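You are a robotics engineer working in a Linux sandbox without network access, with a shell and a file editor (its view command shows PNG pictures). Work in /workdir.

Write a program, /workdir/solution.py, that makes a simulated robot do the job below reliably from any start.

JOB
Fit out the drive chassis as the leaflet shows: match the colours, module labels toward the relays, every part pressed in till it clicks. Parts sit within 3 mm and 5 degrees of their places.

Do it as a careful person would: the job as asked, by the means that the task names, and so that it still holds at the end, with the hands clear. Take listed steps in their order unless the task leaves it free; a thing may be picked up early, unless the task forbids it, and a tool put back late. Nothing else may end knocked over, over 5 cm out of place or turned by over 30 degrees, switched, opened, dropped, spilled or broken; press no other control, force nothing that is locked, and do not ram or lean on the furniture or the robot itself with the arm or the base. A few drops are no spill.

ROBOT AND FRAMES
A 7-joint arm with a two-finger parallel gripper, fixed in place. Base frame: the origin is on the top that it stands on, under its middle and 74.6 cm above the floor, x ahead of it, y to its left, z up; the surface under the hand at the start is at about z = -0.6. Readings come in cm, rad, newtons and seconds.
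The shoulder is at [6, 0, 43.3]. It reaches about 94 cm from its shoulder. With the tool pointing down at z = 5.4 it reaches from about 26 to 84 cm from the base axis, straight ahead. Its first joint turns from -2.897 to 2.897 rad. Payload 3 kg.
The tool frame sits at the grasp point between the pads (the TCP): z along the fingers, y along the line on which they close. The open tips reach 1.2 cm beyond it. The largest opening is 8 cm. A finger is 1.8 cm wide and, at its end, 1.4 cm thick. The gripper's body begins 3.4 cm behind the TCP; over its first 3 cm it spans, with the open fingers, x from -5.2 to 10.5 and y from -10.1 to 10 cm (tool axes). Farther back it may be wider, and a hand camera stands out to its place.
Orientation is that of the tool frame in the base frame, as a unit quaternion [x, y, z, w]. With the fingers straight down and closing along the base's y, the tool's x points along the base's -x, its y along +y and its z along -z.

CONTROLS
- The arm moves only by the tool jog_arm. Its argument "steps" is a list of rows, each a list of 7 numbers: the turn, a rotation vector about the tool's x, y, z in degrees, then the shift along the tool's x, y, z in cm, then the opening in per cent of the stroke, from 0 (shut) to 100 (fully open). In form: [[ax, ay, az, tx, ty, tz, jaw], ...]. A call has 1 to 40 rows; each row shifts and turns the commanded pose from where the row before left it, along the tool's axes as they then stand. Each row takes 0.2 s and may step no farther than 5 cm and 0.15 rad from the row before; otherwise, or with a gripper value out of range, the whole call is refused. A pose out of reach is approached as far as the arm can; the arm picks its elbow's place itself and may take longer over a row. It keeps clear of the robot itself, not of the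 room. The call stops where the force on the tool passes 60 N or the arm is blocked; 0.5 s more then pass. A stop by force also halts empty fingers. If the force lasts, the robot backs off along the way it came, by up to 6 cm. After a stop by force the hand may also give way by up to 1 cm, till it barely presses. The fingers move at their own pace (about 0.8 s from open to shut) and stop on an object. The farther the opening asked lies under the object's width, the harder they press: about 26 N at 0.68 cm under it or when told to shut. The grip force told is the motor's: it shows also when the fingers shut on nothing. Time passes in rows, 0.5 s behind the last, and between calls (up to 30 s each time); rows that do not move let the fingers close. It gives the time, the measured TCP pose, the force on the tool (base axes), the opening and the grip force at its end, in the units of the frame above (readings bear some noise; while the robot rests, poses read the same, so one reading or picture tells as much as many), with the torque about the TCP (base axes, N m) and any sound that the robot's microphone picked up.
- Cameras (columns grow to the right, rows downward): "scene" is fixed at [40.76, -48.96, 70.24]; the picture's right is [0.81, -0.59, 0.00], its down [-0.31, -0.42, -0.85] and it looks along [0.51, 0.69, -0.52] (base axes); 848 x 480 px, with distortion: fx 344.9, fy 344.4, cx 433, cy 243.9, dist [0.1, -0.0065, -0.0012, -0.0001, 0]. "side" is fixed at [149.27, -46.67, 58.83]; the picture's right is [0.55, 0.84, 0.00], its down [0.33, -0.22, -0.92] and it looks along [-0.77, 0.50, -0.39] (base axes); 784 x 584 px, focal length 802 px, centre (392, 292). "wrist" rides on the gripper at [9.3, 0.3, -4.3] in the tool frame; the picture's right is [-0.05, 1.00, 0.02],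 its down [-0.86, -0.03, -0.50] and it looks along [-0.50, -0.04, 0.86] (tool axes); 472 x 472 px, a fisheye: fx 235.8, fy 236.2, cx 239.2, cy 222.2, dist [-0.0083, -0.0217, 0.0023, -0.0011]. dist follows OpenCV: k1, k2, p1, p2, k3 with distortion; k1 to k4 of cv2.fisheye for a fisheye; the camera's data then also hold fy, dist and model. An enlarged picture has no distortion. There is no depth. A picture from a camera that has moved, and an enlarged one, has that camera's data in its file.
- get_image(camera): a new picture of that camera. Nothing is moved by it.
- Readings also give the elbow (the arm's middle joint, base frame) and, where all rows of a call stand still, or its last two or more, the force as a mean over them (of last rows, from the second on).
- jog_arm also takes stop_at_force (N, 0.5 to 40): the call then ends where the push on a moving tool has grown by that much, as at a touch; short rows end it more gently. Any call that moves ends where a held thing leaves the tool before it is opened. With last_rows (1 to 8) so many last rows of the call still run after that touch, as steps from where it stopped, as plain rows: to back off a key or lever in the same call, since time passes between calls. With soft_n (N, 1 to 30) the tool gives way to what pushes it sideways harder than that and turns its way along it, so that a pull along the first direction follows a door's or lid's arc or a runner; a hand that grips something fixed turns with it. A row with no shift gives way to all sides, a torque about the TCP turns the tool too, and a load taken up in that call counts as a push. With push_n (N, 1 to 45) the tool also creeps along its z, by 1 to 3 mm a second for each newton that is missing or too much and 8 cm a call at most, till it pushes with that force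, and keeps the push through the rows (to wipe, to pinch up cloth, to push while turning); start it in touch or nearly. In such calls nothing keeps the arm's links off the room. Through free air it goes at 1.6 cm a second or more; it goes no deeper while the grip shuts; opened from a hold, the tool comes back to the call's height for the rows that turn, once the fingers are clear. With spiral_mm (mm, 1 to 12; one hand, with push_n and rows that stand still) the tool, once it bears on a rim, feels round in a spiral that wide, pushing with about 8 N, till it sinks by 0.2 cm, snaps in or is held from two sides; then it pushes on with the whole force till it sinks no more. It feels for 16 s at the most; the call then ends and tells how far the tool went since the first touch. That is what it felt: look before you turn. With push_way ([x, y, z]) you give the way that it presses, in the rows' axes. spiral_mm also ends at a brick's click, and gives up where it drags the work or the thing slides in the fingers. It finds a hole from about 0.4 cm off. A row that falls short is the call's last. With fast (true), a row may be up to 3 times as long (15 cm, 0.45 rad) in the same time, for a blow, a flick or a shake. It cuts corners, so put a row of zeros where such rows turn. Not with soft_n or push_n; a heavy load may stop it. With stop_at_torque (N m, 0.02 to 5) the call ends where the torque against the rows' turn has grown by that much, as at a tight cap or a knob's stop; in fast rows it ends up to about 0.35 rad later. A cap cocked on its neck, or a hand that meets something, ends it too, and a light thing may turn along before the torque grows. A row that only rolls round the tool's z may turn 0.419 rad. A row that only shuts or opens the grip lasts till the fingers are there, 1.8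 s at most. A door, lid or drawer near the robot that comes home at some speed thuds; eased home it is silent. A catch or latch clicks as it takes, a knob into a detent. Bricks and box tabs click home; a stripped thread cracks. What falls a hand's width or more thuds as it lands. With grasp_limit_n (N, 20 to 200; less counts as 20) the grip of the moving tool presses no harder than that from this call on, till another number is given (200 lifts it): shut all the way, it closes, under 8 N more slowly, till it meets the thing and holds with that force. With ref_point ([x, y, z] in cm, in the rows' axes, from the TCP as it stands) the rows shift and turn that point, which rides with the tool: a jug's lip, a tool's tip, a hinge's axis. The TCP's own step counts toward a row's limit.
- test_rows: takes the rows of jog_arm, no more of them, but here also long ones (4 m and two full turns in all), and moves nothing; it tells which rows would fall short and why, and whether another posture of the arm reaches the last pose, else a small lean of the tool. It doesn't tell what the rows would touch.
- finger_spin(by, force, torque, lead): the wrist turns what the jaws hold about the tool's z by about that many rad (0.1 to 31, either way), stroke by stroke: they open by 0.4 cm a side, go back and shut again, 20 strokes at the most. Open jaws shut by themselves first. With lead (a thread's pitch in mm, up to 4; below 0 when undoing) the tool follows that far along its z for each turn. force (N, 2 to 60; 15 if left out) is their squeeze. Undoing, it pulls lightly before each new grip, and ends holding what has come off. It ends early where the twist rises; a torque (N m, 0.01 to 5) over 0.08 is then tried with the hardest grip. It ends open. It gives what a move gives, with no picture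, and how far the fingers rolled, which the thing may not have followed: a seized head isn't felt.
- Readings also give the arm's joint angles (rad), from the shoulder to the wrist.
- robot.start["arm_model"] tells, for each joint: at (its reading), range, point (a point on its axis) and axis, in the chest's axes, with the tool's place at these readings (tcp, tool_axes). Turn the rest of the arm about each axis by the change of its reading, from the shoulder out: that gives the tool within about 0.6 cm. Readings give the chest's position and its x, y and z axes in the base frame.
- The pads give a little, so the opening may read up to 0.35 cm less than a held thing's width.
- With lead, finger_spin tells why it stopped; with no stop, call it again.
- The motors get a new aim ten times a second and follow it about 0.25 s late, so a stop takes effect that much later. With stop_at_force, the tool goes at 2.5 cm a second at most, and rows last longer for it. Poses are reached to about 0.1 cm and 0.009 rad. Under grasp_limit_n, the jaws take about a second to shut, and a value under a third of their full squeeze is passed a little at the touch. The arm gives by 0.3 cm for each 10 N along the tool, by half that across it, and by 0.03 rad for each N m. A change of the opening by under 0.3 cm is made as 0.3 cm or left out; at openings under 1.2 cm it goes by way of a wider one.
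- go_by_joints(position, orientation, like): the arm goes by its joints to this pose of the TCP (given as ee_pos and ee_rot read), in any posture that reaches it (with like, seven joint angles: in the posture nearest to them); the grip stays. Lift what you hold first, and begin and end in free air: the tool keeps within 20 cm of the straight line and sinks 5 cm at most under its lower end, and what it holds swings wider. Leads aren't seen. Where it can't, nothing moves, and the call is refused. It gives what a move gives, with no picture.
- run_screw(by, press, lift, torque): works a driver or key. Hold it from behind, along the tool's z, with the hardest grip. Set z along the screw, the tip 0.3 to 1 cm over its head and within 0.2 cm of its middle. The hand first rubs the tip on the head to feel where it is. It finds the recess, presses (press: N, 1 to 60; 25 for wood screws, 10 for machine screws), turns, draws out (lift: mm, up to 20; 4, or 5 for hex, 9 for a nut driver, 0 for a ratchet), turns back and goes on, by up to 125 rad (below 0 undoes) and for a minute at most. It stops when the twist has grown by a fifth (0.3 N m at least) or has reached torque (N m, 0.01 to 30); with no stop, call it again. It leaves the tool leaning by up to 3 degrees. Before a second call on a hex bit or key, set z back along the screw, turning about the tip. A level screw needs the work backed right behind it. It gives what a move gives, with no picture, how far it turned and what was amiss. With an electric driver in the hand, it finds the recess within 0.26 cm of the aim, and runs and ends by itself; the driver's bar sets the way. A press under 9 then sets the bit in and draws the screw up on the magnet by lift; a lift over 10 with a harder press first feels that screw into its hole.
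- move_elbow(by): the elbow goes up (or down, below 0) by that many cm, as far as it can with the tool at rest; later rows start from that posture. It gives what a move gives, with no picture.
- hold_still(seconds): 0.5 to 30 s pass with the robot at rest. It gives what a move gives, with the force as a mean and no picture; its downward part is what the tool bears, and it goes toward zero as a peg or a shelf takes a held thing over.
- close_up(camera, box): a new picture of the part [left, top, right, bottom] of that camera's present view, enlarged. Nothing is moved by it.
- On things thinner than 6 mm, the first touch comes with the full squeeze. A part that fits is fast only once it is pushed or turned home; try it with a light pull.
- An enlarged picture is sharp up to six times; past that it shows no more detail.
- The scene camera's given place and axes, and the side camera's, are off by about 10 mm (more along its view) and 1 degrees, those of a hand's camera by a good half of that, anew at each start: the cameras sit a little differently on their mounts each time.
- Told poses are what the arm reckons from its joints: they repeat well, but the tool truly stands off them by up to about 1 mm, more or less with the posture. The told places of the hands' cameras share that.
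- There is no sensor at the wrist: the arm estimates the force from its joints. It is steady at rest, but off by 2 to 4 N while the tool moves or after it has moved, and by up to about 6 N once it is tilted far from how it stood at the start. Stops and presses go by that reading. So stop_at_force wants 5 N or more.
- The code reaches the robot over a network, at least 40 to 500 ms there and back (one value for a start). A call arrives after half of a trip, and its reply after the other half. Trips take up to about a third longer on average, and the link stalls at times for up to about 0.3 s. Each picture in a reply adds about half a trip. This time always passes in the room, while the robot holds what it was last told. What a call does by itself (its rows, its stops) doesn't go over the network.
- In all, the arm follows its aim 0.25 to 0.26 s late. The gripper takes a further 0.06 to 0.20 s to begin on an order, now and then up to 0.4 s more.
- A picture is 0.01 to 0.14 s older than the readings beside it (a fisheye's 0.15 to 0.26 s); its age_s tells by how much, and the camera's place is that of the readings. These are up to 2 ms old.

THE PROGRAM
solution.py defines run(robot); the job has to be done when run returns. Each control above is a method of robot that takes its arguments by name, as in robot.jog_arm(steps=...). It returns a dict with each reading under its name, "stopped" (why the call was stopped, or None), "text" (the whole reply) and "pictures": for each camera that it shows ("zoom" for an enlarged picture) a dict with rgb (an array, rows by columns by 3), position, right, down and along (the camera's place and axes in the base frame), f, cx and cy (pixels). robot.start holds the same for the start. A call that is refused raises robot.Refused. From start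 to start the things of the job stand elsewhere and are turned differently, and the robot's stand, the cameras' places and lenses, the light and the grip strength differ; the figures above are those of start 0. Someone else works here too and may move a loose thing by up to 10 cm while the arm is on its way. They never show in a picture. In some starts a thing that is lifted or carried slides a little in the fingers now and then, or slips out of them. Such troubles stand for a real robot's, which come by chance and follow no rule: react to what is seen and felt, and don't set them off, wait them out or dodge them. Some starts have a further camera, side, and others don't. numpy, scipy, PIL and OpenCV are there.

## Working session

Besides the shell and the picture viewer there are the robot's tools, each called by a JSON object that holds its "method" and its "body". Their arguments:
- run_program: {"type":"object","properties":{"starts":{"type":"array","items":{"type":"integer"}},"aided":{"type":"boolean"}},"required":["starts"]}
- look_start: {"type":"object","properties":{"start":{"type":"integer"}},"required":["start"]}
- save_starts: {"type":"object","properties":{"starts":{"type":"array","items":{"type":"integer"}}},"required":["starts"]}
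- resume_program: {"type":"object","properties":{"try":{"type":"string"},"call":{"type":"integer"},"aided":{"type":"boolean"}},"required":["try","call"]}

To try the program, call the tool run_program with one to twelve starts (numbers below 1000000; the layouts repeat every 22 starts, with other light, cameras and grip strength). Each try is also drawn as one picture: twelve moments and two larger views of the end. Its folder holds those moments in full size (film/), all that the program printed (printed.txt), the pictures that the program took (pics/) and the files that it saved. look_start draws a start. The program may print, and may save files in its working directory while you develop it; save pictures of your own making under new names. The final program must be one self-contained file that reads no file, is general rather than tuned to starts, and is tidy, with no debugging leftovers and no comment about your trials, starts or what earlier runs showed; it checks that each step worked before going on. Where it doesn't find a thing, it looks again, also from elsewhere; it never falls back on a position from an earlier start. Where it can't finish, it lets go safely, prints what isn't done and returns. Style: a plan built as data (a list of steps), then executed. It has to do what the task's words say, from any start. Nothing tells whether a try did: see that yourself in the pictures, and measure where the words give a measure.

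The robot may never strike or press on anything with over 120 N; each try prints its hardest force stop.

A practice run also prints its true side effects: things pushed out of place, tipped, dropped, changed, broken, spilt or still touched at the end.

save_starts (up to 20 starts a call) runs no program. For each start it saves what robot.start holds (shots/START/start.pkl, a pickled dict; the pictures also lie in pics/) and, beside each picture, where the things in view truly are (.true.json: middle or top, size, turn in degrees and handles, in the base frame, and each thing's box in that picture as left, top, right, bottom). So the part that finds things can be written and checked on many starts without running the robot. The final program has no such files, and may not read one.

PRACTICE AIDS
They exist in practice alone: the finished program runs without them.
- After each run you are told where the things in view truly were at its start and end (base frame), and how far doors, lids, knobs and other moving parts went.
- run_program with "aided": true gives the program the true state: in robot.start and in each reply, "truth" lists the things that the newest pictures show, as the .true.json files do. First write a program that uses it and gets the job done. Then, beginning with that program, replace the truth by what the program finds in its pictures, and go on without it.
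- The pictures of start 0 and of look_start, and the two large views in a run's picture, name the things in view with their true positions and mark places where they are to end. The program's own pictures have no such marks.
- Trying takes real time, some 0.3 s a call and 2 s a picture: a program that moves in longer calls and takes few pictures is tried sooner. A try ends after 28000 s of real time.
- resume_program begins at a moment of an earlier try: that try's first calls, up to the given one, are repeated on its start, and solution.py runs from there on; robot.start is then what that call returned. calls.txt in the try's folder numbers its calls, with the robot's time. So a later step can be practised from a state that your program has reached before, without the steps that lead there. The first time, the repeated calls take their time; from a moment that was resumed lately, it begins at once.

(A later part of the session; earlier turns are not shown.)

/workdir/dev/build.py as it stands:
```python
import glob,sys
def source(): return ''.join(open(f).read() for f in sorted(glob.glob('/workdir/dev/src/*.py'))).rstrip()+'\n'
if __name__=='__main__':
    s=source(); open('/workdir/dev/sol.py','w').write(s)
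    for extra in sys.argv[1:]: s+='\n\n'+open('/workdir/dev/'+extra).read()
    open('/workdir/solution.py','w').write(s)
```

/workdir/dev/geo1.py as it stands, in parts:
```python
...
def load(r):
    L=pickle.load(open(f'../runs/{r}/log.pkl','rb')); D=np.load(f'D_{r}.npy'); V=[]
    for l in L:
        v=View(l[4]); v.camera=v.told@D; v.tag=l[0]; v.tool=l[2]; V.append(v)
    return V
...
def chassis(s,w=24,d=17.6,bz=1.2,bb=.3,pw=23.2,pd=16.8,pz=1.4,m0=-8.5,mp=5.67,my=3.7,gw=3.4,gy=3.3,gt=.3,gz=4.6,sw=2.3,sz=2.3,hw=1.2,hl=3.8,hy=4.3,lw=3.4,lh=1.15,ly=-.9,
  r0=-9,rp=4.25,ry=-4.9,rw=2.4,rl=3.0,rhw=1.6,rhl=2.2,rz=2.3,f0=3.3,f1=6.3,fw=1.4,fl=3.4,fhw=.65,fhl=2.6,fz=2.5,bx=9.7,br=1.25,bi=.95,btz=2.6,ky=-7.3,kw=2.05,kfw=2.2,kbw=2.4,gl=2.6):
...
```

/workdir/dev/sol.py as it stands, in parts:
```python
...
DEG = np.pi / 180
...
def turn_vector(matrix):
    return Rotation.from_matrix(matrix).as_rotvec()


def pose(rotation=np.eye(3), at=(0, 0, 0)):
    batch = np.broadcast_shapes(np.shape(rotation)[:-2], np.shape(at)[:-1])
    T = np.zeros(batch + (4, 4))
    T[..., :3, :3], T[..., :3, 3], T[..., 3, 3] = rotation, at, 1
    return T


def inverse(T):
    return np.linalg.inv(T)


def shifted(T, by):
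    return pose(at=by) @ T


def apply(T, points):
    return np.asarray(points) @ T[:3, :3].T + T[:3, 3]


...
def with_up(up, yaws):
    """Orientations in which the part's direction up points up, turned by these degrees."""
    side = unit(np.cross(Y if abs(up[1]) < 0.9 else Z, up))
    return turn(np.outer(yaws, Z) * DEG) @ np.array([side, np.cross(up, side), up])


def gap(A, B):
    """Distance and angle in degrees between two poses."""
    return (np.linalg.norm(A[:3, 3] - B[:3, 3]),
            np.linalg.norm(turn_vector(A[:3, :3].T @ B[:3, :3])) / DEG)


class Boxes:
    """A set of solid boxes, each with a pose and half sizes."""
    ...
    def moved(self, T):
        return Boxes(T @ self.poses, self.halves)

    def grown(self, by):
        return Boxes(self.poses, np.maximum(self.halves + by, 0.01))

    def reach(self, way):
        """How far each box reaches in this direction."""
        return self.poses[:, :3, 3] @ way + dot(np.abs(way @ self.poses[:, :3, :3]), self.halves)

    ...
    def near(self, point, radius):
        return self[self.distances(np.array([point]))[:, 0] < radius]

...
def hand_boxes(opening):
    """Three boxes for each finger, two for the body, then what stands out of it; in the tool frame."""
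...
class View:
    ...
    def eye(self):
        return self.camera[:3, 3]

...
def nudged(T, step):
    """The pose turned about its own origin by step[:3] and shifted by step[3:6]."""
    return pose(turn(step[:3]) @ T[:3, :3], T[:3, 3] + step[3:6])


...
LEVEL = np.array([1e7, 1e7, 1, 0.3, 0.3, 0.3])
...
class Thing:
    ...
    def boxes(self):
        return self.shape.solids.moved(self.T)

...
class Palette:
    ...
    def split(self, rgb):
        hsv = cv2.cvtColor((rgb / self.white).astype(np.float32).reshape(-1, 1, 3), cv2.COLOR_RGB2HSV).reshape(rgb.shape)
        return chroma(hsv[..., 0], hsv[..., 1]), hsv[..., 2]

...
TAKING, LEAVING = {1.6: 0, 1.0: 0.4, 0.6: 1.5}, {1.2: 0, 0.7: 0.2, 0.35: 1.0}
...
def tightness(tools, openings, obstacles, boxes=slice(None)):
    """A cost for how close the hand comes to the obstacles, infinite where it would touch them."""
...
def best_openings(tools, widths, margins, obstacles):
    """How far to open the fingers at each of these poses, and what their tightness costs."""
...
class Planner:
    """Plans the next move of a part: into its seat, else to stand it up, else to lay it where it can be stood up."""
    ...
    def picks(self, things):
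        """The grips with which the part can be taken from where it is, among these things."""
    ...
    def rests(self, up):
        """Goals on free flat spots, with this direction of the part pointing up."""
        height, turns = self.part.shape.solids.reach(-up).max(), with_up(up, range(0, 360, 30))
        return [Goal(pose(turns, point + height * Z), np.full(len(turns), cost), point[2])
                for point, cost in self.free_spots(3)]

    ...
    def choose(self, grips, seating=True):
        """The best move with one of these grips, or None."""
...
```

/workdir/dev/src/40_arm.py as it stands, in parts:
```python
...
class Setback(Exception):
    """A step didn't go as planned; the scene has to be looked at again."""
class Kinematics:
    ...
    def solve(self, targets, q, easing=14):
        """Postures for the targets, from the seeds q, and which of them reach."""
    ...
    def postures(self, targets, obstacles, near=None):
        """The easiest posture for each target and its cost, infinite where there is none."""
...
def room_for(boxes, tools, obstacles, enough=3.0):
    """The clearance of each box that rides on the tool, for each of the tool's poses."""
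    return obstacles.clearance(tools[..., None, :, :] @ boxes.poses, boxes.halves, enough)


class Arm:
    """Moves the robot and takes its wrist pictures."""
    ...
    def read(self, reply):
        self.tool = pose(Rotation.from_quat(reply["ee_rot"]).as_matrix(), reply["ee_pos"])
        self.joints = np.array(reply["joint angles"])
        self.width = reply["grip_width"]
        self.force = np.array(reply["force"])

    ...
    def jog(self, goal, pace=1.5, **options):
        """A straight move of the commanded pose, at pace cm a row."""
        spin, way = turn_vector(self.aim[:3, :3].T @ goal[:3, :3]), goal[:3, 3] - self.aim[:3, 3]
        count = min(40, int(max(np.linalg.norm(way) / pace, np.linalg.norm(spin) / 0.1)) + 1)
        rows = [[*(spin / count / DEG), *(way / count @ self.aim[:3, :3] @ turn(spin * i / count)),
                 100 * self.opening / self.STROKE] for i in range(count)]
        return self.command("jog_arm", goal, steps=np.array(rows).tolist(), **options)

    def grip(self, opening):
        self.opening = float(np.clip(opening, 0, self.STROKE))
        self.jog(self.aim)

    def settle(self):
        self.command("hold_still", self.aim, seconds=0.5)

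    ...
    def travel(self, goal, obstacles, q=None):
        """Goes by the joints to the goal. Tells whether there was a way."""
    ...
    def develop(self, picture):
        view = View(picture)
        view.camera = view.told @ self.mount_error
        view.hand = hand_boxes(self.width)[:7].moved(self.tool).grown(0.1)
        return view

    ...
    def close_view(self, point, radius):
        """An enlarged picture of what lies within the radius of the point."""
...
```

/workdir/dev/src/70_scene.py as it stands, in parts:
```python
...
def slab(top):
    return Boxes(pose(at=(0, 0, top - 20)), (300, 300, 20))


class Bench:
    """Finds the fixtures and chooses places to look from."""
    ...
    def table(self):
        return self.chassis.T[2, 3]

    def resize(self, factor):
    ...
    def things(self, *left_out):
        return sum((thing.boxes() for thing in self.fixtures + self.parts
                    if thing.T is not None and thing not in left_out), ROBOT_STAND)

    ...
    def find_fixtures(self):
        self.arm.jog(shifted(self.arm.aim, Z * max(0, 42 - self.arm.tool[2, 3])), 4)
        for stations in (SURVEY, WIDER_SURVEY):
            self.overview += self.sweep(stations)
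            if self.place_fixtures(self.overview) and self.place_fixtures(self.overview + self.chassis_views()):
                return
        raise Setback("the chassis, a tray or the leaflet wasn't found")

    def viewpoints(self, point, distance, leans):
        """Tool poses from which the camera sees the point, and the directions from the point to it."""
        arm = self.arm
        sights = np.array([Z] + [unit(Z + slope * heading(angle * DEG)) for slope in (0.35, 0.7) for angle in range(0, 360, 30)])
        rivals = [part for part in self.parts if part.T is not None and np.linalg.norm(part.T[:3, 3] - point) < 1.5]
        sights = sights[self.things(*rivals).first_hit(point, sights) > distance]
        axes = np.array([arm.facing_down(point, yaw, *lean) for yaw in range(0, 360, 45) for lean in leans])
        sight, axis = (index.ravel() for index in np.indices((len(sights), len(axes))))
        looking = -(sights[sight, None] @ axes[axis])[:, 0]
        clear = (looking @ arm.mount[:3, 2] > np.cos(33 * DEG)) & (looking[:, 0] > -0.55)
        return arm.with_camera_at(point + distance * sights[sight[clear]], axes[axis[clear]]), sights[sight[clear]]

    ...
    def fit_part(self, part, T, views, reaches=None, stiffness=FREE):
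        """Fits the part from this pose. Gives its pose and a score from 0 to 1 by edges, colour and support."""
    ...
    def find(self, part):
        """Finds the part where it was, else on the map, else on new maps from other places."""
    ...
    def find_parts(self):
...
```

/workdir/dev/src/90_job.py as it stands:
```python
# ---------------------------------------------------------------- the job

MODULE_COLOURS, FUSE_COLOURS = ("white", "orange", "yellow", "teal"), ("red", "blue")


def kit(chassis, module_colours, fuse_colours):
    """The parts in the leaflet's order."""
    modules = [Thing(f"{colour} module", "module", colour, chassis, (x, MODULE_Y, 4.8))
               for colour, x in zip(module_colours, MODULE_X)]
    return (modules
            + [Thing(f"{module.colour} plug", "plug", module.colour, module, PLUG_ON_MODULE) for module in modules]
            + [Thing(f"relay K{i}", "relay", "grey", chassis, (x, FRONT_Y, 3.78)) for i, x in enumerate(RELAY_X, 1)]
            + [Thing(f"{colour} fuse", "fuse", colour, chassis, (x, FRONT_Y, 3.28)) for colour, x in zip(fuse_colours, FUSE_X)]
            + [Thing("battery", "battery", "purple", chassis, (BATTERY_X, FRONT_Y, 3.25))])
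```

View /workdir/pics/m1.png

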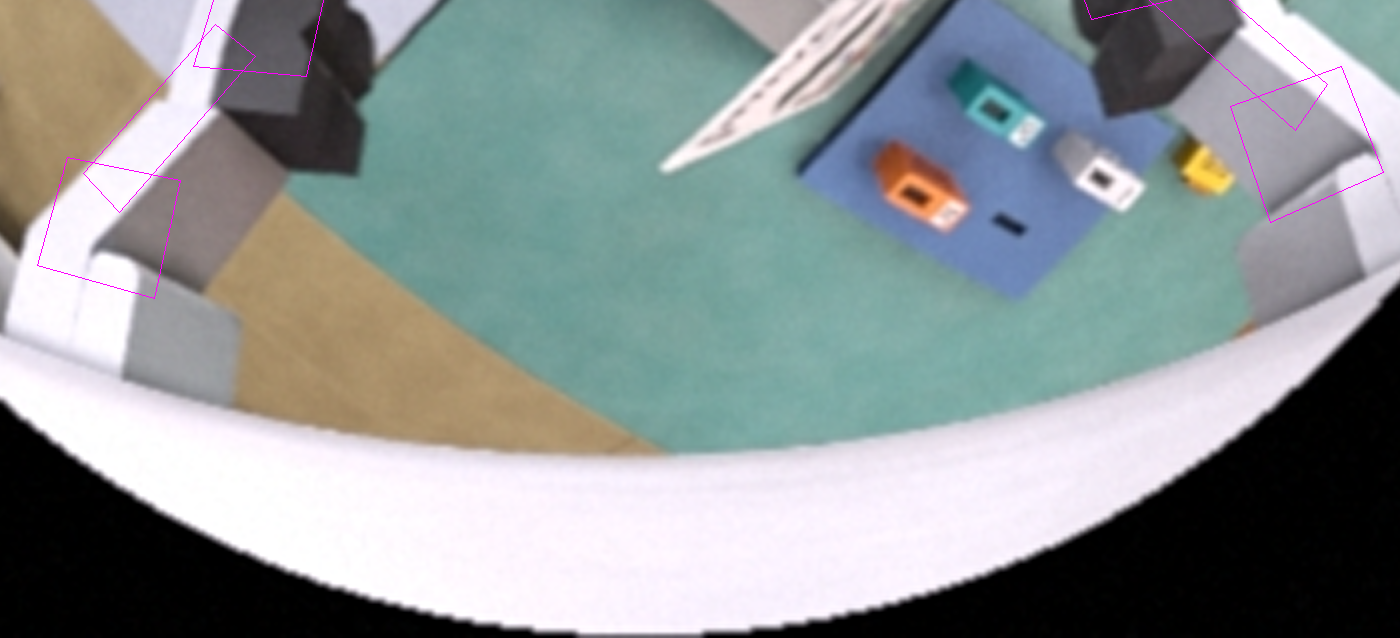

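```bash
cd /workdir/dev && export OMP_NUM_THREADS=1 OPENBLAS_NUM_THREADS=1 && cat > src/85_handling.py <<'E'
# ---------------------------------------------------------------- taking, putting and pressing

CRUISE = 8.5
PUSHES = (14, 26, 38, 50)
STIFFNESS = 33.0


class Handler:
    """Carries out the moves of one part, and checks each of them by sight and by touch."""

    def __init__(self, bench, part):
        self.bench, self.arm, self.part = bench, bench.arm, part
        self.radius = np.linalg.norm(part.shape.high) + 1.2
        self.grip = None

    @property
    def riders(self):
        return hand_boxes(max(self.arm.width, self.arm.opening)) + self.arm.load

    def above(self, tool):
        """The pose over this one at which the hand and its load are clear of the work."""
        tools = pose(at=np.outer(np.arange(3, 16, 0.5), Z)) @ tool
        clear = room_for(self.riders, tools, self.bench.things(self.part, self.bench.leaflet)[2:] + slab(self.bench.table + CRUISE))
        return tools[np.argmax(clear.min(1) > 1.5)]

    def hover(self, goal):
        """Goes to above the goal, in a posture from which the arm can come straight down to it."""
        arm, bench, above = self.arm, self.bench, self.above(goal)
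        posture, cost = arm.model.postures(goal[None], bench.obstacles(self.part), arm.joints)
        posture, reached = arm.model.solve(above[None], posture[0], 3)
        obstacles = bench.things(self.part) + slab(bench.table + CRUISE)
        if np.isinf(cost[0]) or not reached[0] or not arm.travel(above, obstacles, posture[0]):
            raise Setback("the arm can't get there")
        arm.settle()

    def rise(self):
        arm = self.arm
        top = self.above(arm.aim)
        arm.glide(shifted(arm.aim, 1.5 * Z), 0.4)
        arm.glide(top, 1.2)

    def sight(self, views):
        """Takes another picture of the part where it rests. Gives how far it is from where it was thought to be."""
        part = self.part
        views.append(self.arm.close_view(part.T[:3, 3], self.radius))
        T, score = self.bench.fit_part(part, part.T, views)
        distance, angle = gap(T, part.T)
        if score < 0.55 or distance > 0.5 or angle > 9:
            raise Setback("it doesn't lie where it did")
        part.T, moved = T, T[:3, 3] - part.T[:3, 3]
        return moved

    def hold(self, T):
        """Notes that the part is in the hand, at this pose."""
        self.part.T = T
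        self.grip = replace(self.grip, tools=inverse(T) @ self.arm.tool)
        self.arm.load = self.part.shape.solids.moved(inverse(self.grip.tools))

    def take(self, grip):
        arm, part, views = self.arm, self.part, []
        goal = part.T @ grip.tools
        arm.grip(grip.openings)
        self.hover(goal)
        goal = shifted(goal, self.sight(views))
        height = part.boxes().reach(Z).max() + self.riders[:6].moved(goal).reach(-Z).max()
        arm.glide(shifted(goal, (height + 0.5) * Z), 0.5, stop_at_force=12)
        goal = shifted(goal, self.sight(views))
        arm.glide(shifted(goal, (height + 0.2) * Z), 0.3)
        arm.jog(goal, 0.25, stop_at_force=8)
        if gap(arm.tool, goal)[0] > 0.35:
            raise Setback("the fingers met something")
        arm.grip(0)
        if not -0.45 - 2 * (not grip.square) < arm.width - grip.widths < 0.15:
            arm.grip(grip.openings)
            raise Setback("the grip didn't take")
        self.grip = grip
        T = nudged(part.T, np.r_[np.cross(part.T[:3, :3] @ grip.tools[:3, 1], arm.tool[:3, 1]), 0, 0, 0])
        self.hold(shifted(T, -arm.tool[:3, 1] * (inverse(arm.tool) @ T @ grip.tools)[1, 3]))
        self.rise()

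    def measure(self):
        """Looks at how the part sits in the fingers."""
        arm = self.arm
        expected = arm.tool @ inverse(self.grip.tools)
        view = arm.close_view(expected[:3, 3], self.radius)
        best = self.bench.fit_part(self.part, expected, [view])
        for spin, slide in itertools.product((0, -0.25, 0.25), (0, 0.4, 0.8)):
            if best[1] < 0.7:
                guess = nudged(expected, np.r_[spin * arm.tool[:3, 1], -slide * Z])
                best = max(best, self.bench.fit_part(self.part, guess, [view]), key=lambda fit: fit[1])
        if best[1] < 0.45:
            raise Setback("it can't be made out in the fingers")
        self.hold(best[0])

    def follow(self, move, views):
        """Takes another picture of the move's holder, and moves the goal along with it."""
        holder = move.holder
        if holder:
            views.append(self.arm.close_view(move.T[:3, 3], 5 if holder.kind == "module" else 9))
            move.T = self.bench.refit(holder, views, self.part) @ move.T

    def put(self, move):
        """Sets the part down or into its hole. Gives the opening that lets go of it there."""
        arm, bench, part, views = self.arm, self.bench, self.part, []
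        self.hover(move.T @ self.grip.tools)
        self.measure()
        self.follow(move, views)
        height = 3.4 if move.holder and part.kind == "module" else 1.7
        arm.glide(shifted(move.T @ self.grip.tools, (height + 0.6) * Z), 0.5, stop_at_force=12)
        self.measure()
        self.follow(move, views)
        goal = move.T @ self.grip.tools
        openings, costs = best_openings(goal[None], self.grip.widths[None], LEAVING, bench.obstacles(part))
        arm.glide(shifted(goal, height * Z), 0.2)
        goal = shifted(goal, (arm.aim[:3, 3] - arm.tool[:3, 3]) * (1, 1, 0))
        arm.glide(shifted(goal, (height - 0.3) * Z), 0.2)
        arm.jog(shifted(goal, -0.6 * Z), 0.12, stop_at_force=7)
        if move.holder and arm.tool[2, 3] - goal[2, 3] > 0.45:
            arm.jog(arm.aim, push_n=10, spiral_mm=3, push_way=(-arm.tool[2, :3]).tolist())
            arm.aim = arm.tool
        if not -0.4 < arm.tool[2, 3] - goal[2, 3] < 0.45:
            raise Setback("it didn't come down where it should")
        return openings[0]

    def let_go(self, opening):
        self.part.T = self.arm.tool @ inverse(self.grip.tools)
        self.arm.grip(opening)
        self.grip, self.arm.load = None, Boxes()

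    def push(self, forces):
        """Pushes down from a touch, harder and harder till there is a click, and eases off again."""
        arm, first = self.arm, self.arm.tool
        for force in forces:
            if not arm.clicks and first[2, 3] - arm.tool[2, 3] < 0.6:
                arm.jog(shifted(first, (arm.tool[2, 3] - first[2, 3] - force / STIFFNESS) * Z), 0.15)
        arm.jog(shifted(first, (arm.tool[2, 3] - first[2, 3]) * Z), 0.5)

    def press(self):
        """Presses on the part with the shut fingertips."""
        arm, part = self.arm, self.part
        self.rise()
        arm.grip(0)
        top = apply(part.T, (0, 0.3 * (part.kind == "module"), part.shape.high[2])) + 1.2 * Z
        tools = pose(self.bench.chassis.T[:3, :3] @ with_up(-Z, range(0, 360, 90)), top)
        costs = tightness(tools, np.zeros(4), self.bench.obstacles(part)) + (1, 0, 1, 0)
        goal = tools[np.argmin(costs + arm.model.postures(tools, self.bench.obstacles(), arm.joints)[1])]
        self.hover(goal)
        arm.glide(shifted(goal, 0.8 * Z), 0.5, stop_at_force=12)
        arm.jog(shifted(goal, -0.8 * Z), 0.12, stop_at_force=7)
        self.push(PUSHES)

    def advance(self):
        """Makes the part's next move."""
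        arm, part = self.arm, self.part
        planner = Planner(self.bench, part)
        move = planner.choose(planner.picks(planner.things))
        if move is None:
            raise Setback("there is no way to take it")
        self.take(move.grip)
        arm.clicks = 0
        opening = self.put(move)
        if move.holder is part.holder:
            self.push(PUSHES)
        self.let_go(opening)
        if move.holder is part.holder:
            if not arm.clicks:
                self.press()
            part.seated = True
        self.rise()

    def recover(self):
        arm = self.arm
        if self.grip is not None:
            self.let_go(self.grip.widths + 0.7)
        self.rise()
        self.bench.find(self.part)


E
python3 - <<'E'
p='src/40_arm.py'; s=open(p).read()
s=s.replace('''    def grip(self, opening):''','''    def glide(self, goal, pace, **options):
        """A straight move that isn't to be stopped."""
        if why := self.jog(goal, pace, **options):
            raise Setback(why)

    def grip(self, opening):''')
s=s.replace("view.hand = hand_boxes(self.width)[:7].moved(self.tool).grown(0.1)","view.hand = hand_boxes(self.width + 0.4)[:7].moved(self.tool).grown(0.1)")
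open(p,'w').write(s)
p='src/70_scene.py'; s=open(p).read()
s=s.replace('''        return self.chassis.T[2, 3]
''','''        return self.leaflet.T[2, 3]
''')
s=s.replace('''    def viewpoints(self''','''    def refit(self, holder, views, held=None):
        """Fits a level thing anew, near where it was, and moves along what is seated in it. Gives the change."""
        screens = self.things(holder, held).near(holder.T[:3, 3], 30)
        reaches = (0.4, 0.25, 0.15, 0.1, 0.07)[holder.kind == "module":]
        T, agreement = fit_pose(holder.shape, holder.T, views, screens, reaches, LEVEL)
        if agreement < 0.4:
            raise Setback(f"the {holder.name} isn't where it was")
        change = T @ inverse(holder.T)
        carried = [holder]
        for thing in carried:
            thing.T = change @ thing.T
            carried += [part for part in self.parts if part.seated and part.holder is thing]
        return change

    def viewpoints(self''')
open(p,'w').write(s)
p='src/85_handling.py'; s=open(p).read()
s=s.replace('''            move.T = self.bench.refit''','''            views[-1].hand += self.arm.load.moved(self.arm.tool).grown(0.15)
            move.T = self.bench.refit''')
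open(p,'w').write(s)
p='src/90_job.py'; s=open(p).read()
s+='''

def fit(bench, part):
    handler, setbacks = Handler(bench, part), 0
    for _ in range(6):
        try:
            handler.advance()
        except Setback:
            setbacks += 1
            handler.recover()
        if part.seated or setbacks > 1:
            return


def run(robot):
    bench = Bench(Arm(robot))
    bench.parts = kit(bench.chassis, MODULE_COLOURS, FUSE_COLOURS)
    bench.find_fixtures()
    bench.find_parts()
    for part in bench.parts:
        fit(bench, part)
'''
open(p,'w').write(s)
E
cat > h.py <<'E'
import pickle, time, traceback, os
np.set_printoptions(precision=2,suppress=True,linewidth=250)
class H:
    n=0; pic=0; bench=None; log=None; t0=time.time(); events=[]; truth={}
def L(*a):
    if H.log: print(f'[{H.n}]',*a,file=H.log,flush=True)
def P(T): return 'None' if T is None else f'{T[:3,3]} up{T[2,:3]}'
class Spy:
    def __init__(s,r): s.r=r; s.start=r.start; s.Refused=r.Refused; s.f=open('replies.pkl','wb'); s.keep('start',r.start)
    def keep(s,n,rep):
        t=rep.get('truth') or []
        for x in (t.get('things',[]) if isinstance(t,dict) else t):
            key=(x['name'],tuple(x['centre']),x['yaw'],x['tilt'])
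            if key not in H.truth: H.truth[key]=1; L('   truth',*key)
        rep=dict(rep); rep['pictures']={k:dict(p,rgb=cv2.imencode('.png',p['rgb'],[cv2.IMWRITE_PNG_COMPRESSION,1])[1].ravel()) for k,p in (rep.get('pictures') or {}).items()}
        pickle.dump((n,rep),s.f); s.f.flush()
    def __getattr__(s,n):
        def f(**k):
            H.n+=1
            try: rep=getattr(s.r,n)(**k)
            except s.Refused as e: L('   REFUSED',n,str(e)[:200]); pickle.dump((n,{'refused':str(e)}),s.f); raise
            s.keep(n,rep)
            if 'ee_pos' in rep:
                o={a:b for a,b in k.items() if a in ('stop_at_force','push_n','spiral_mm')}
                txt=' '.join(l for l in rep['text'].split('\n') if l.split(':')[0] not in rep)
                L('   .',n[:3],len(k.get('steps',())),*o.values(),np.array(rep['ee_pos']),'F',np.round(rep['force']),'w',rep['grip_width'],round(rep['finger_force']),txt[:260])
            return rep
        return f
def wrap(cls,name,before=None,after=None):
    f=getattr(cls,name)
    def g(self,*a,**k):
        c=before(self,*a,**k) if before else None
        r=f(self,*a,**k)
        if after: after(self,r,c,*a,**k)
        return r
    setattr(cls,name,g)
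def saym(p,m):
    if m is None: return 'NONE'
    t=p.T@m.grip.tools; u=m.T@m.grip.tools; ax=abs(m.grip.tools[:3,1]); sg=lambda t:'%+d'%(np.degrees(np.arccos(min(1,-t[2,2])))*np.sign(t[2,0]))
    return f"{'xyz'[ax.argmax()] if m.grip.square else 'D'}{sg(t)}/{sg(u)} o{m.grip.openings-m.grip.widths:.1f} w{m.grip.widths:.2f}>{'seat' if m.holder is p.holder else 'slot' if m.holder else 'stand' if m.T[2,2]>.9 else 'lie'}:{m.cost:.0f} tcp{m.grip.tools[:3,3]} to{m.T[:3,3]}"
def D(A,B,R=np.eye(3)): return f'd{(A[:3,3]-B[:3,3])@R} r{np.round(turn_vector(A[:3,:3]@B[:3,:3].T)@R/DEG,1)}'
def note(self,*a): L('SETBACK',*a); H.events.append(f'{H.n}:{str(a[0])[:28]}')
Setback.__init__=lambda self,*a:(note(self,*a),Exception.__init__(self,*a))[1]
wrap(Bench,'__init__',after=lambda s,*a:setattr(H,'bench',s))
wrap(Bench,'find_fixtures',after=lambda s,*a:L('FIXTURES',round(s.scale,3),round(s.table,2),[P(t.T)[:20] for t in s.fixtures],round(time.time()-H.t0)))
wrap(Bench,'fit_part',after=lambda s,r,*a,**k:setattr(H,'score',max(r[1],getattr(H,'score',0))))
def z(*a,**k): H.score=0
wrap(Bench,'inspect',z,lambda s,r,c,p,x:L('INSPECT',p.name,x,round(H.score,2),P(p.T)))
wrap(Planner,'choose',after=lambda s,r,*a,**k:L('PLAN',s.part.name,saym(s.part,r),round(time.time()-H.t0)))
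wrap(Handler,'sight',lambda s,*a:(z(),s.part.T)[1],lambda s,r,c,*a:L('  sight',round(H.score,2),D(s.part.T,c)))
wrap(Handler,'measure',lambda s,*a:(z(),s.arm.tool@inverse(s.grip.tools))[1],lambda s,r,c,*a:L('  measure',round(H.score,2),D(s.part.T,c,s.arm.tool[:3,:3]),P(s.part.T)))
_fp=fit_pose
def fit_pose(*a,**k):
    r=_fp(*a,**k); H.agree=r[1]; H.last=(a,r); return r
wrap(Bench,'refit',lambda s,h,*a:h.T,lambda s,r,c,h,*a:L('  refit',h.name,round(H.agree,2),D(h.T,c)))
wrap(Handler,'let_go',after=lambda s,*a:L('  let go at',P(s.part.T),'in holder',(inverse(s.part.holder.T)@s.part.T)[:3,3]/s.bench.scale-s.part.place,'clicks',s.arm.clicks))
_run=run
def run(robot):
    H.log=open('log.txt','w')
    try: _run(Spy(robot))
    except Exception: L(traceback.format_exc()); print(traceback.format_exc()[-300:])
    print(H.n,round(time.time()-H.t0),''.join('+' if p.seated else '-' for p in H.bench.parts),'; '.join(H.events)[:400])
E
python3 build.py h.py && python3 -c "import sys; sys.path.insert(0,'..'); import solution"
```

```text
(no output)
```

{"method": "run_program", "body": {"starts": [119,116], "aided": true}}

```text
start 119: the program ran to its end; ended at 1933 s after 1307 calls; force stops 0; side effects: none; picture: runs/011_start119/film.png
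truly, at the start (base frame, cm): drive chassis middle [37.0, 47.0, 1.6], turned 133.0 degrees; white power module middle [46.6, 25.6, 3.5], turned 127.0 degrees; orange drive module middle [56.3, 32.8, 3.5], turned 127.0 degrees; yellow drive module middle [50.9, 39.7, 2.4], turned -49.0 degrees; teal drive module middle [51.5, 19.1, 3.5], turned 127.0 degrees; white terminal plug middle [28.3, 71.9, 0.2], turned 65.0 degrees; orange terminal plug middle [24.6, 76.4, 0.2], turned 91.0 degrees; yellow terminal plug middle [15.2, 62.0, 1.9], turned -39.0 degrees; teal terminal plug middle [24.3, 64.0, 1.9], turned -39.0 degrees; plug-in relay middle [24.6, 54.4, 0.4], turned 8.0 degrees; plug-in relay middle [10.7, 65.6, 2.6], turned -39.0 degrees; plug-in relay middle [14.6, 51.9, 2.6], turned -39.0 degrees; red flat fuse middle [7.4, 57.7, 1.9], turned 141.0 degrees; blue flat fuse middle [1.8, 52.7, -0.1], turned -23.0 degrees; clock battery middle [4.9, 59.2, 2.9], turned -73.0 degrees; chassis module board middle [53.9, 25.9, 0.4], turned 127.0 degrees
truly, at the end (base frame, cm): drive chassis middle [37.0, 46.8, 1.6], turned 133.0 degrees; white power module middle [40.1, 38.6, 4.8], turned 133.0 degrees; orange drive module middle [36.4, 42.5, 4.8], turned 133.0 degrees; yellow drive module middle [33.1, 46.0, 4.8], turned 133.0 degrees; teal drive module middle [28.9, 50.5, 4.8], turned 133.0 degrees; white terminal plug middle [33.7, 69.3, 0.2], turned 108.0 degrees; orange terminal plug middle [35.6, 41.5, 8.9], turned -47.0 degrees; yellow terminal plug middle [33.7, 43.5, 7.5], turned 131.0 degrees; teal terminal plug middle [27.9, 49.5, 8.9], turned 133.0 degrees; plug-in relay middle [72.3, 63.4, 0.4], turned 135.0 degrees; plug-in relay middle [43.6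, 46.7, 3.6], turned 133.0 degrees; plug-in relay middle [40.7, 49.6, 3.5], turned 132.0 degrees; red flat fuse middle [18.0, 61.0, 1.8], turned -149.0 degrees; blue flat fuse middle [1.8, 52.7, -0.1], turned -23.0 degrees; clock battery middle [34.0, 56.8, 2.6], turned -179.0 degrees; chassis plug board middle [14.0, 61.0, 0.4], turned 142.0 degrees
1307 1718 -+-----------+ 232:it didn't come down where it; 265:it didn't come down where it; 340:it didn't come down where it; 373:it didn't come down where it; 407:it didn't come down where it; 438:it didn't come down where it; 461:the held thing left the tool; 544:it doesn't lie where it did; 628:it didn't come down where it; 662:it didn't come down where it; 695:it didn't come down where it; 719:the yellow module isn't

start 116: the program ran to its end; ended at 388 s after 277 calls; force stops 0; side effects: none; picture: runs/011_start116/film.png
truly, at the start (base frame, cm): drive chassis middle [48.5, 33.2, 2.2], turned 116.0 degrees; white power module middle [57.0, 0.5, 4.0], turned 138.0 degrees; orange drive module middle [67.7, 21.7, 1.2], turned -39.0 degrees; yellow drive module middle [68.9, -3.2, 1.2], turned -73.0 degrees; teal drive module middle [48.4, -6.0, 1.2], turned -127.0 degrees; white terminal plug middle [40.5, 56.1, 2.4], turned 124.0 degrees; orange terminal plug middle [29.4, 63.3, 0.8], turned -163.0 degrees; yellow terminal plug middle [34.2, 52.5, 2.4], turned -60.0 degrees; teal terminal plug middle [50.4, 56.2, 0.8], turned -144.0 degrees; plug-in relay middle [37.1, 47.5, 3.2], turned 115.0 degrees; plug-in relay middle [31.4, 57.5, 3.2], turned -60.0 degrees; plug-in relay middle [23.1, 39.6, 1.0], turned -50.0 degrees; red flat fuse middle [13.0, 58.0, 0.5], turned -46.0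 degrees; blue flat fuse middle [18.2, 47.9, 0.5], turned -145.0 degrees; clock battery middle [21.1, 54.1, 3.5], turned -75.0 degrees; drive chassis leaflet middle [21.4, 17.3, 13.2], turned 120.0 degrees
truly, at the end (base frame, cm): drive chassis middle [48.3, 33.1, 2.2], turned 115.0 degrees; white power module middle [48.8, 24.3, 5.3], turned 115.0 degrees; orange drive module middle [74.1, 21.6, 1.2], turned -50.0 degrees; yellow drive module middle [68.9, -3.2, 1.2], turned -73.0 degrees; teal drive module middle [48.4, -6.0, 1.2], turned -127.0 degrees; white terminal plug middle [40.5, 56.1, 2.4], turned 124.0 degrees; orange terminal plug middle [29.4, 63.3, 0.8], turned -163.0 degrees; yellow terminal plug middle [34.2, 52.5, 2.4], turned -60.0 degrees; teal terminal plug middle [50.4, 56.2, 0.8], turned -144.0 degrees; plug-in relay middle [37.1, 47.5, 3.2], turned 115.0 degrees; plug-in relay middle [31.4, 57.5, 3.2], turned -60.0 degrees; plug-in relay middle [23.1, 39.6, 1.0], turned -50.0 degrees; red flat fuse middle [13.0, 58.0, 0.5], turned -46.0 degrees; blue flat fuse middle [18.2, 47.9, 0.5], turned -145.0 degrees; clock battery middle [21.1, 54.1, 3.5], turned -75.0 degrees; chassis module board middle [57.9, 7.6, 0.9], turned 138.0 degrees
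 look_round
    sight = sights[self.visit(tools, costs + steepness * sights[:, 2])]
                   ~~~~~~~~~~^^^^^^^^^^^^^^^^^^^^^^^^^^^^^^^^^^^^^^^^^
  File "solution.py", line 1166, in visit
    raise Setback("there is no place to look from")
<run_path>.Setback: there is no place to look from

277 314 -------------- 208:it didn't come down where it; 241:it didn't come down where it; 257:it doesn't lie where it did; 277:there is no place to look fr
```

```bash
cd /workdir/runs/011_start119 && du -sh . && grep -v truth log.txt | awk -F'[][]' '$2>=198 && $2<=310' | cut -c1-230 | head -130
```

```text
234M	.
[198]    . go_ 0 [ 7.15 53.82 17.2 ] F [1. 1. 1.] w 7.99 0 
[199]    . hol 0 [ 7.14 53.82 17.21] F [1. 0. 0.] w 7.99 0 
[201]    . go_ 0 [17.12 48.13 13.59] F [1. 0. 0.] w 7.99 0 
[202]    . hol 0 [17.09 48.13 13.58] F [ 0.  0. -1.] w 7.99 0 
[203] INSPECT relay K3 [15.5  52.5   2.38] 0.95 [14.62 51.93  2.58] up[-0.01  0.    1.  ]
[204]    . go_ 0 [19.9 73.3 15.3] F [ 0. -1.  0.] w 7.99 0 
[205]    . hol 0 [19.91 73.29 15.32] F [ 1. -1.  1.] w 7.99 0 
[207]    . go_ 0 [25.63 63.41 11.68] F [ 1. -0.  1.] w 7.99 0 
[208]    . hol 0 [25.62 63.42 11.68] F [0. 0. 0.] w 7.99 0 
[209] INSPECT white plug [28.   71.    0.48] 0.95 [28.31 71.89  0.16] up[ 1.    0.01 -0.01]
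[209] PLAN white module x+0/+0 o1.6 w2.52>seat:1 tcp[0.  0.  1.2] to[39.98 38.65  4.02] 216
[210]    . jog 1 [25.62 63.41 11.67] F [1. 0. 0.] w 4.1 0 
[211]    . go_ 0 [41.41 45.89 10.75] F [ 0. -0. -1.] w 4.1 0 
[212]    . go_ 0 [46.51 25.58 10.66] F [-0.  0. -1.] w 4.1 0 
[213]    . hol 0 [46.56 25.59 10.66] F [-0.  0. -0.] w 4.1 0 
[214]   sight 0.93 d[-0.04 -0.01  0.02] r[-0.1  0.1  0.1]
[215]    . jog 5 12 [46.47 25.63  8.2 ] F [ 0. -0. -0.] w 4.1 0 
[216]   sight 0.95 d[ 0.   -0.02  0.01] r[ 0. -0. -0.]
[217]    . jog 1 [46.49 25.53  7.94] F [2. 0. 1.] w 4.1 0 
[218]    . jog 13 8 [46.53 25.59  4.64] F [ 0.  1. -0.] w 4.1 0 
[219]    . jog 1 [46.54 25.58  4.65] F [ 1. -0. -1.] w 2.52 34 
[220]    . jog 4 [46.52 25.61  6.2 ] F [ 0. -0. -4.] w 2.52 34 
[221]    . jog 7 [46.46 25.51 13.67] F [ 1. -1. -4.] w 2.52 34 
[222]    . go_ 0 [39.95 38.71 13.71] F [ 2.  0. -2.] w 2.52 34 
[223]    . hol 0 [39.95 38.71 13.66] F [ 1. -0. -2.] w 2.52 34 
[224]   measure 0.93 d[-0.02  0.01  0.01] r[-0.1 -0.1  0.1] [39.96 38.74 12.48] up[ 0. -0.  1.]
[225]   refit chassis 0.91 d[-0.01 -0.03  0.03] r[0. 0. 0.]
[226]    . jog 9 12 [39.84 38.6   9.16] F [ 0.  1. -1.] w 2.52 34 
[227]   measure 0.91 d[-0. -0. -0.] r[-0.   0.  -0.1] [39.86 38.63  7.99] up[ 0. -0.  1.]
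[228]   refit chassis 0.89 d[-0.01 -0.    0.01] r[ 0.  0. -0.]
[229]    . jog 3 [39.91 38.64  8.57] F [ 2. -1. -1.] w 2.52 33 
[230]    . jog 2 [39.97 38.57  8.29] F [ 0.  1. -2.] w 2.52 34 
[231]    . jog 31 7 [39.99 38.59  6.1 ] F [ 1.  0. -1.] w 2.52 35 
[232]    . jog 1 10 3 [39.8  38.52  5.99] F [2. 0. 1.] w 2.52 34 
[232] SETBACK it didn't come down where it should
[233]    . jog 1 [39.8  38.52  5.98] F [3. 0. 1.] w 3.2 0 
[233]   let go at [39.83 38.55  4.82] up[-0.   -0.02  1.  ] in holder [0.05 0.14 0.78] clicks 0
[234]    . jog 4 [39.83 38.51  7.43] F [ 1.  0. -0.] w 3.2 0 
[235]    . jog 3 [39.84 38.51 10.91] F [ 0.  1. -0.] w 3.2 0 
[236]    . go_ 0 [45.22 45.03 19.72] F [ 1.  1. -1.] w 3.2 0 
[237]    . hol 0 [45.21 45.01 19.69] F [ 1.  0. -1.] w 3.2 0 
[239]    . go_ 0 [33.75 45.01 16.04] F [ 1. -1.  0.] w 3.2 0 
[240]    . hol 0 [33.74 45.01 16.04] F [ 2. -1.  1.] w 3.2 0 
[241] INSPECT white module [39.83 38.55  4.82] 0.94 [39.95 38.68  4.87] up[-0.    0.04  1.  ]
[241] PLAN white module x-2/+0 o1.6 w2.52>seat:0 tcp[0.  0.  0.3] to[39.97 38.62  4.07] 254
[242]    . jog 1 [33.74 45.01 16.04] F [ 2. -1.  1.] w 4.1 0 
[243]    . go_ 0 [35.93 43.1  14.28] F [ 2.  0. -1.] w 4.1 0 
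[244]    . go_ 0 [38.   40.97 12.48] F [ 1.  1. -1.] w 4.1 0 
[245]    . go_ 0 [39.96 38.73 10.65] F [-0.  1. -0.] w 4.1 0 
[246]    . hol 0 [39.96 38.74 10.66] F [-0.  1. -0.] w 4.1 0 
[247]   sight 0.93 d[ 0.02 -0.   -0.04] r[ 0.1 -0.4  0. ]
[248]    . jog 2 12 [39.96 38.7   9.65] F [ 0. -1.  0.] w 4.1 0 
[249]   sight 0.93 d[ 0.   -0.    0.01] r[ 0. -0.  0.]
[250]    . jog 1 [39.94 38.72  9.36] F [ 1. -1.  1.] w 4.1 0 
[251]    . jog 18 8 [39.97 38.72  5.05] F [ 1.  1. -1.] w 4.1 0 
[252]    . jog 1 [39.95 38.7   5.01] F [ 0.  1. -1.] w 2.52 34 
[253]    . jog 4 [39.94 38.66  6.53] F [ 1. -0. -3.] w 2.52 34 
[254]    . jog 6 [39.87 38.68 12.54] F [ 0.  1. -2.] w 2.52 34 
[255]    . go_ 0 [39.96 38.66 12.67] F [ 1.  1. -3.] w 2.52 34 
[256]    . hol 0 [39.96 38.65 12.66] F [ 1.  1. -3.] w 2.52 35 
[257]   measure 0.9 d[-0.02  0.    0.02] r[-0.4  0.4 -0. ] [39.95 38.63 12.47] up[-0.01 -0.    1.  ]
[258]   refit chassis 0.92 d[-0.04 -0.01 -0.05] r[ 0.  -0.  -0.3]
[259]    . jog 10 12 [39.87 38.64  8.23] F [ 2.  0. -2.] w 2.52 34 
[260]   measure 0.89 d[ 0.08  0.1  -0.07] r[ 0.2  0.7 -1.7] [39.99 38.6   8.11] up[ 0.   -0.01  1.  ]
[261]   refit chassis 0.92 d[ 0.01 -0.01 -0.01] r[ 0. -0.  0.]
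[262]    . jog 4 [39.74 38.6   7.51] F [ 1.  2. -2.] w 2.52 34 
[263]    . jog 2 [39.78 38.67  7.24] F [ 1. -0. -0.] w 2.52 34 
[264]    . jog 31 7 [39.81 38.61  5.97] F [ 3. -1.  0.] w 2.52 34 
[265]    . jog 1 10 3 [39.97 38.65  4.9 ] F [1. 0. 2.] w 2.52 34 
[265] SETBACK it didn't come down where it should
[266]    . jog 1 [39.96 38.64  4.87] F [ 1. -0.  0.] w 3.2 0 
[266]   let go at [40.09 38.61  4.78] up[-0. -0.  1.] in holder [-0.12 -0.16  0.8 ] clicks 0
[267]    . jog 4 [39.94 38.63  6.32] F [ 1.  0. -1.] w 3.2 0 
[268]    . jog 4 [39.98 38.63 10.86] F [ 1. -1. -1.] w 3.2 0 
[269]    . go_ 0 [31.64 37.96 19.66] F [ 2. -1. -1.] w 3.2 0 
[270]    . hol 0 [31.66 37.96 19.64] F [ 2. -0. -1.] w 3.2 0 
[272]    . go_ 0 [34.64 43.68 16.02] F [ 0. -1. -1.] w 3.2 0 
[273]    . hol 0 [34.66 43.71 16.02] F [ 1.  0. -1.] w 3.2 0 
[274] INSPECT white module [40.09 38.61  4.78] 0.96 [39.98 38.68  4.8 ] up[0.   0.06 1.  ]
[274] PLAN orange module x+0/+0 o1.6 w2.52>seat:1 tcp[0. 0. 3.] to[36.23 42.58  4.  ] 290
[275]    . jog 1 [34.66 43.71 16.02] F [ 1.  0. -1.] w 4.1 0 
[276]    . go_ 0 [45.86 39.78 13.69] F [-0.  0. -0.] w 4.1 0 
[277]    . go_ 0 [56.26 32.78 10.92] F [ 1.  1. -0.] w 4.1 0 
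[278]    . hol 0 [56.24 32.79 10.93] F [ 1.  1. -0.] w 4.1 0 
[279]   sight 0.93 d[-0.03 -0.02  0.02] r[-0.1  0.3  0.1]
[280]    . jog 6 12 [56.24 32.75  8.21] F [1. 1. 0.] w 4.1 0 
[281]   sight 0.89 d[-0.01  0.   -0.04] r[-0.   0.1  0. ]
[282]    . jog 2 [56.21 32.76  7.86] F [1. 0. 1.] w 4.1 0 
[283]    . jog 6 8 [56.17 32.71  6.48] F [0. 0. 1.] w 4.1 0 
[284]    . jog 1 [56.17 32.7   6.49] F [-1. -1.  1.] w 2.52 34 
[285]    . jog 4 [56.2  32.77  7.94] F [ 1.  0. -3.] w 2.52 34 
[286]    . jog 7 [56.2  32.76 15.94] F [ 1.  2. -2.] w 2.52 34 
[287]    . go_ 0 [36.29 42.44 15.58] F [ 1. -0. -3.] w 2.48 34 
[288]    . hol 0 [36.29 42.44 15.58] F [ 1. -1. -3.] w 2.48 34 
[289]   measure 0.81 d[-0.05  0.03  0.46] r[-0.6  3.  -0.3] [36.35 42.55 12.05] up[0.01 0.06 1.  ]
[290]   refit chassis 0.92 d[-0.01  0.    0.02] r[ 0.  0. -0.]
[291]    . jog 9 12 [36.02 42.37 11.53] F [ 1.  1. -2.] w 2.48 34 
[292]   measure 0.93 d[-0.02 -0.    0.04] r[ 0.4 -5.2  0.3] [36.28 42.6   7.98] up[-0.01 -0.09  1.  ]
[293]   refit chassis 0.88 d[-0.   -0.    0.01] r[ 0.  0. -0.]
[294]    . jog 4 [36.2  42.52 11.02] F [ 1. -0. -2.] w 2.48 34 
[295]    . jog 2 [36.22 42.59 10.69] F [ 1.  0. -1.] w 2.48 34 
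[296]    . jog 31 7 [36.21 42.58  8.42] F [ 1. -1.  1.] w 2.48 34 
[297]    . jog 1 10 3 [36.23 42.61  7.96] F [0. 1. 2.] w 2.52 34 
[298]    . jog 3 [36.24 42.61  7.83] F [-0. -2.  9.] w 2.52 34 
[299]    . jog 4 [36.25 42.65  7.76] F [-3. -6. 20.] w 2.52 34 
[300]    . jog 3 [36.24 42.63  7.65] F [-5. -6. 26.] w 2.52 34 
[301]    . jog 4 [36.25 42.64  7.61] F [ -9. -11.  38.] w 2.52 34 
[302]    . jog 3 [36.23 42.62  7.61] F [ 3.  2. -0.] w 2.52 34 
[303]    . jog 1 [36.22 42.6   7.61] F [-0. -0.  0.] w 3.71 0 
[303]   let go at [36.24 42.65  4.04] up[-0.   -0.01  1.  ] in holder [ 0.03 -0.08  0.01] clicks 0
[304]    . jog 4 [36.16 42.55  8.97] F [ 1.  0. -1.] w 3.71 0 
[305]    . jog 2 [36.15 42.49 10.98] F [1. 1. 0.] w 3.71 0 
[306]    . jog 1 [36.19 42.6  10.97] F [ 1.  1. -1.] w 0.0 26 
[307]    . go_ 0 [36.03 42.53 11.26] F [ 1.  0. -0.] w 0.0 26 
[308]    . hol 0 [36.02 42.52 11.24] F [ 1.  0. -0.] w 0.0 25 
[309]    . jog 5 12 [36.02 42.47  9.06] F [-0.  1. -1.] w 0.0 26 
[310]    . jog 14 7 [36.03 42.44  8.74] F [-0. -0.  2.] w 0.0 26 
```

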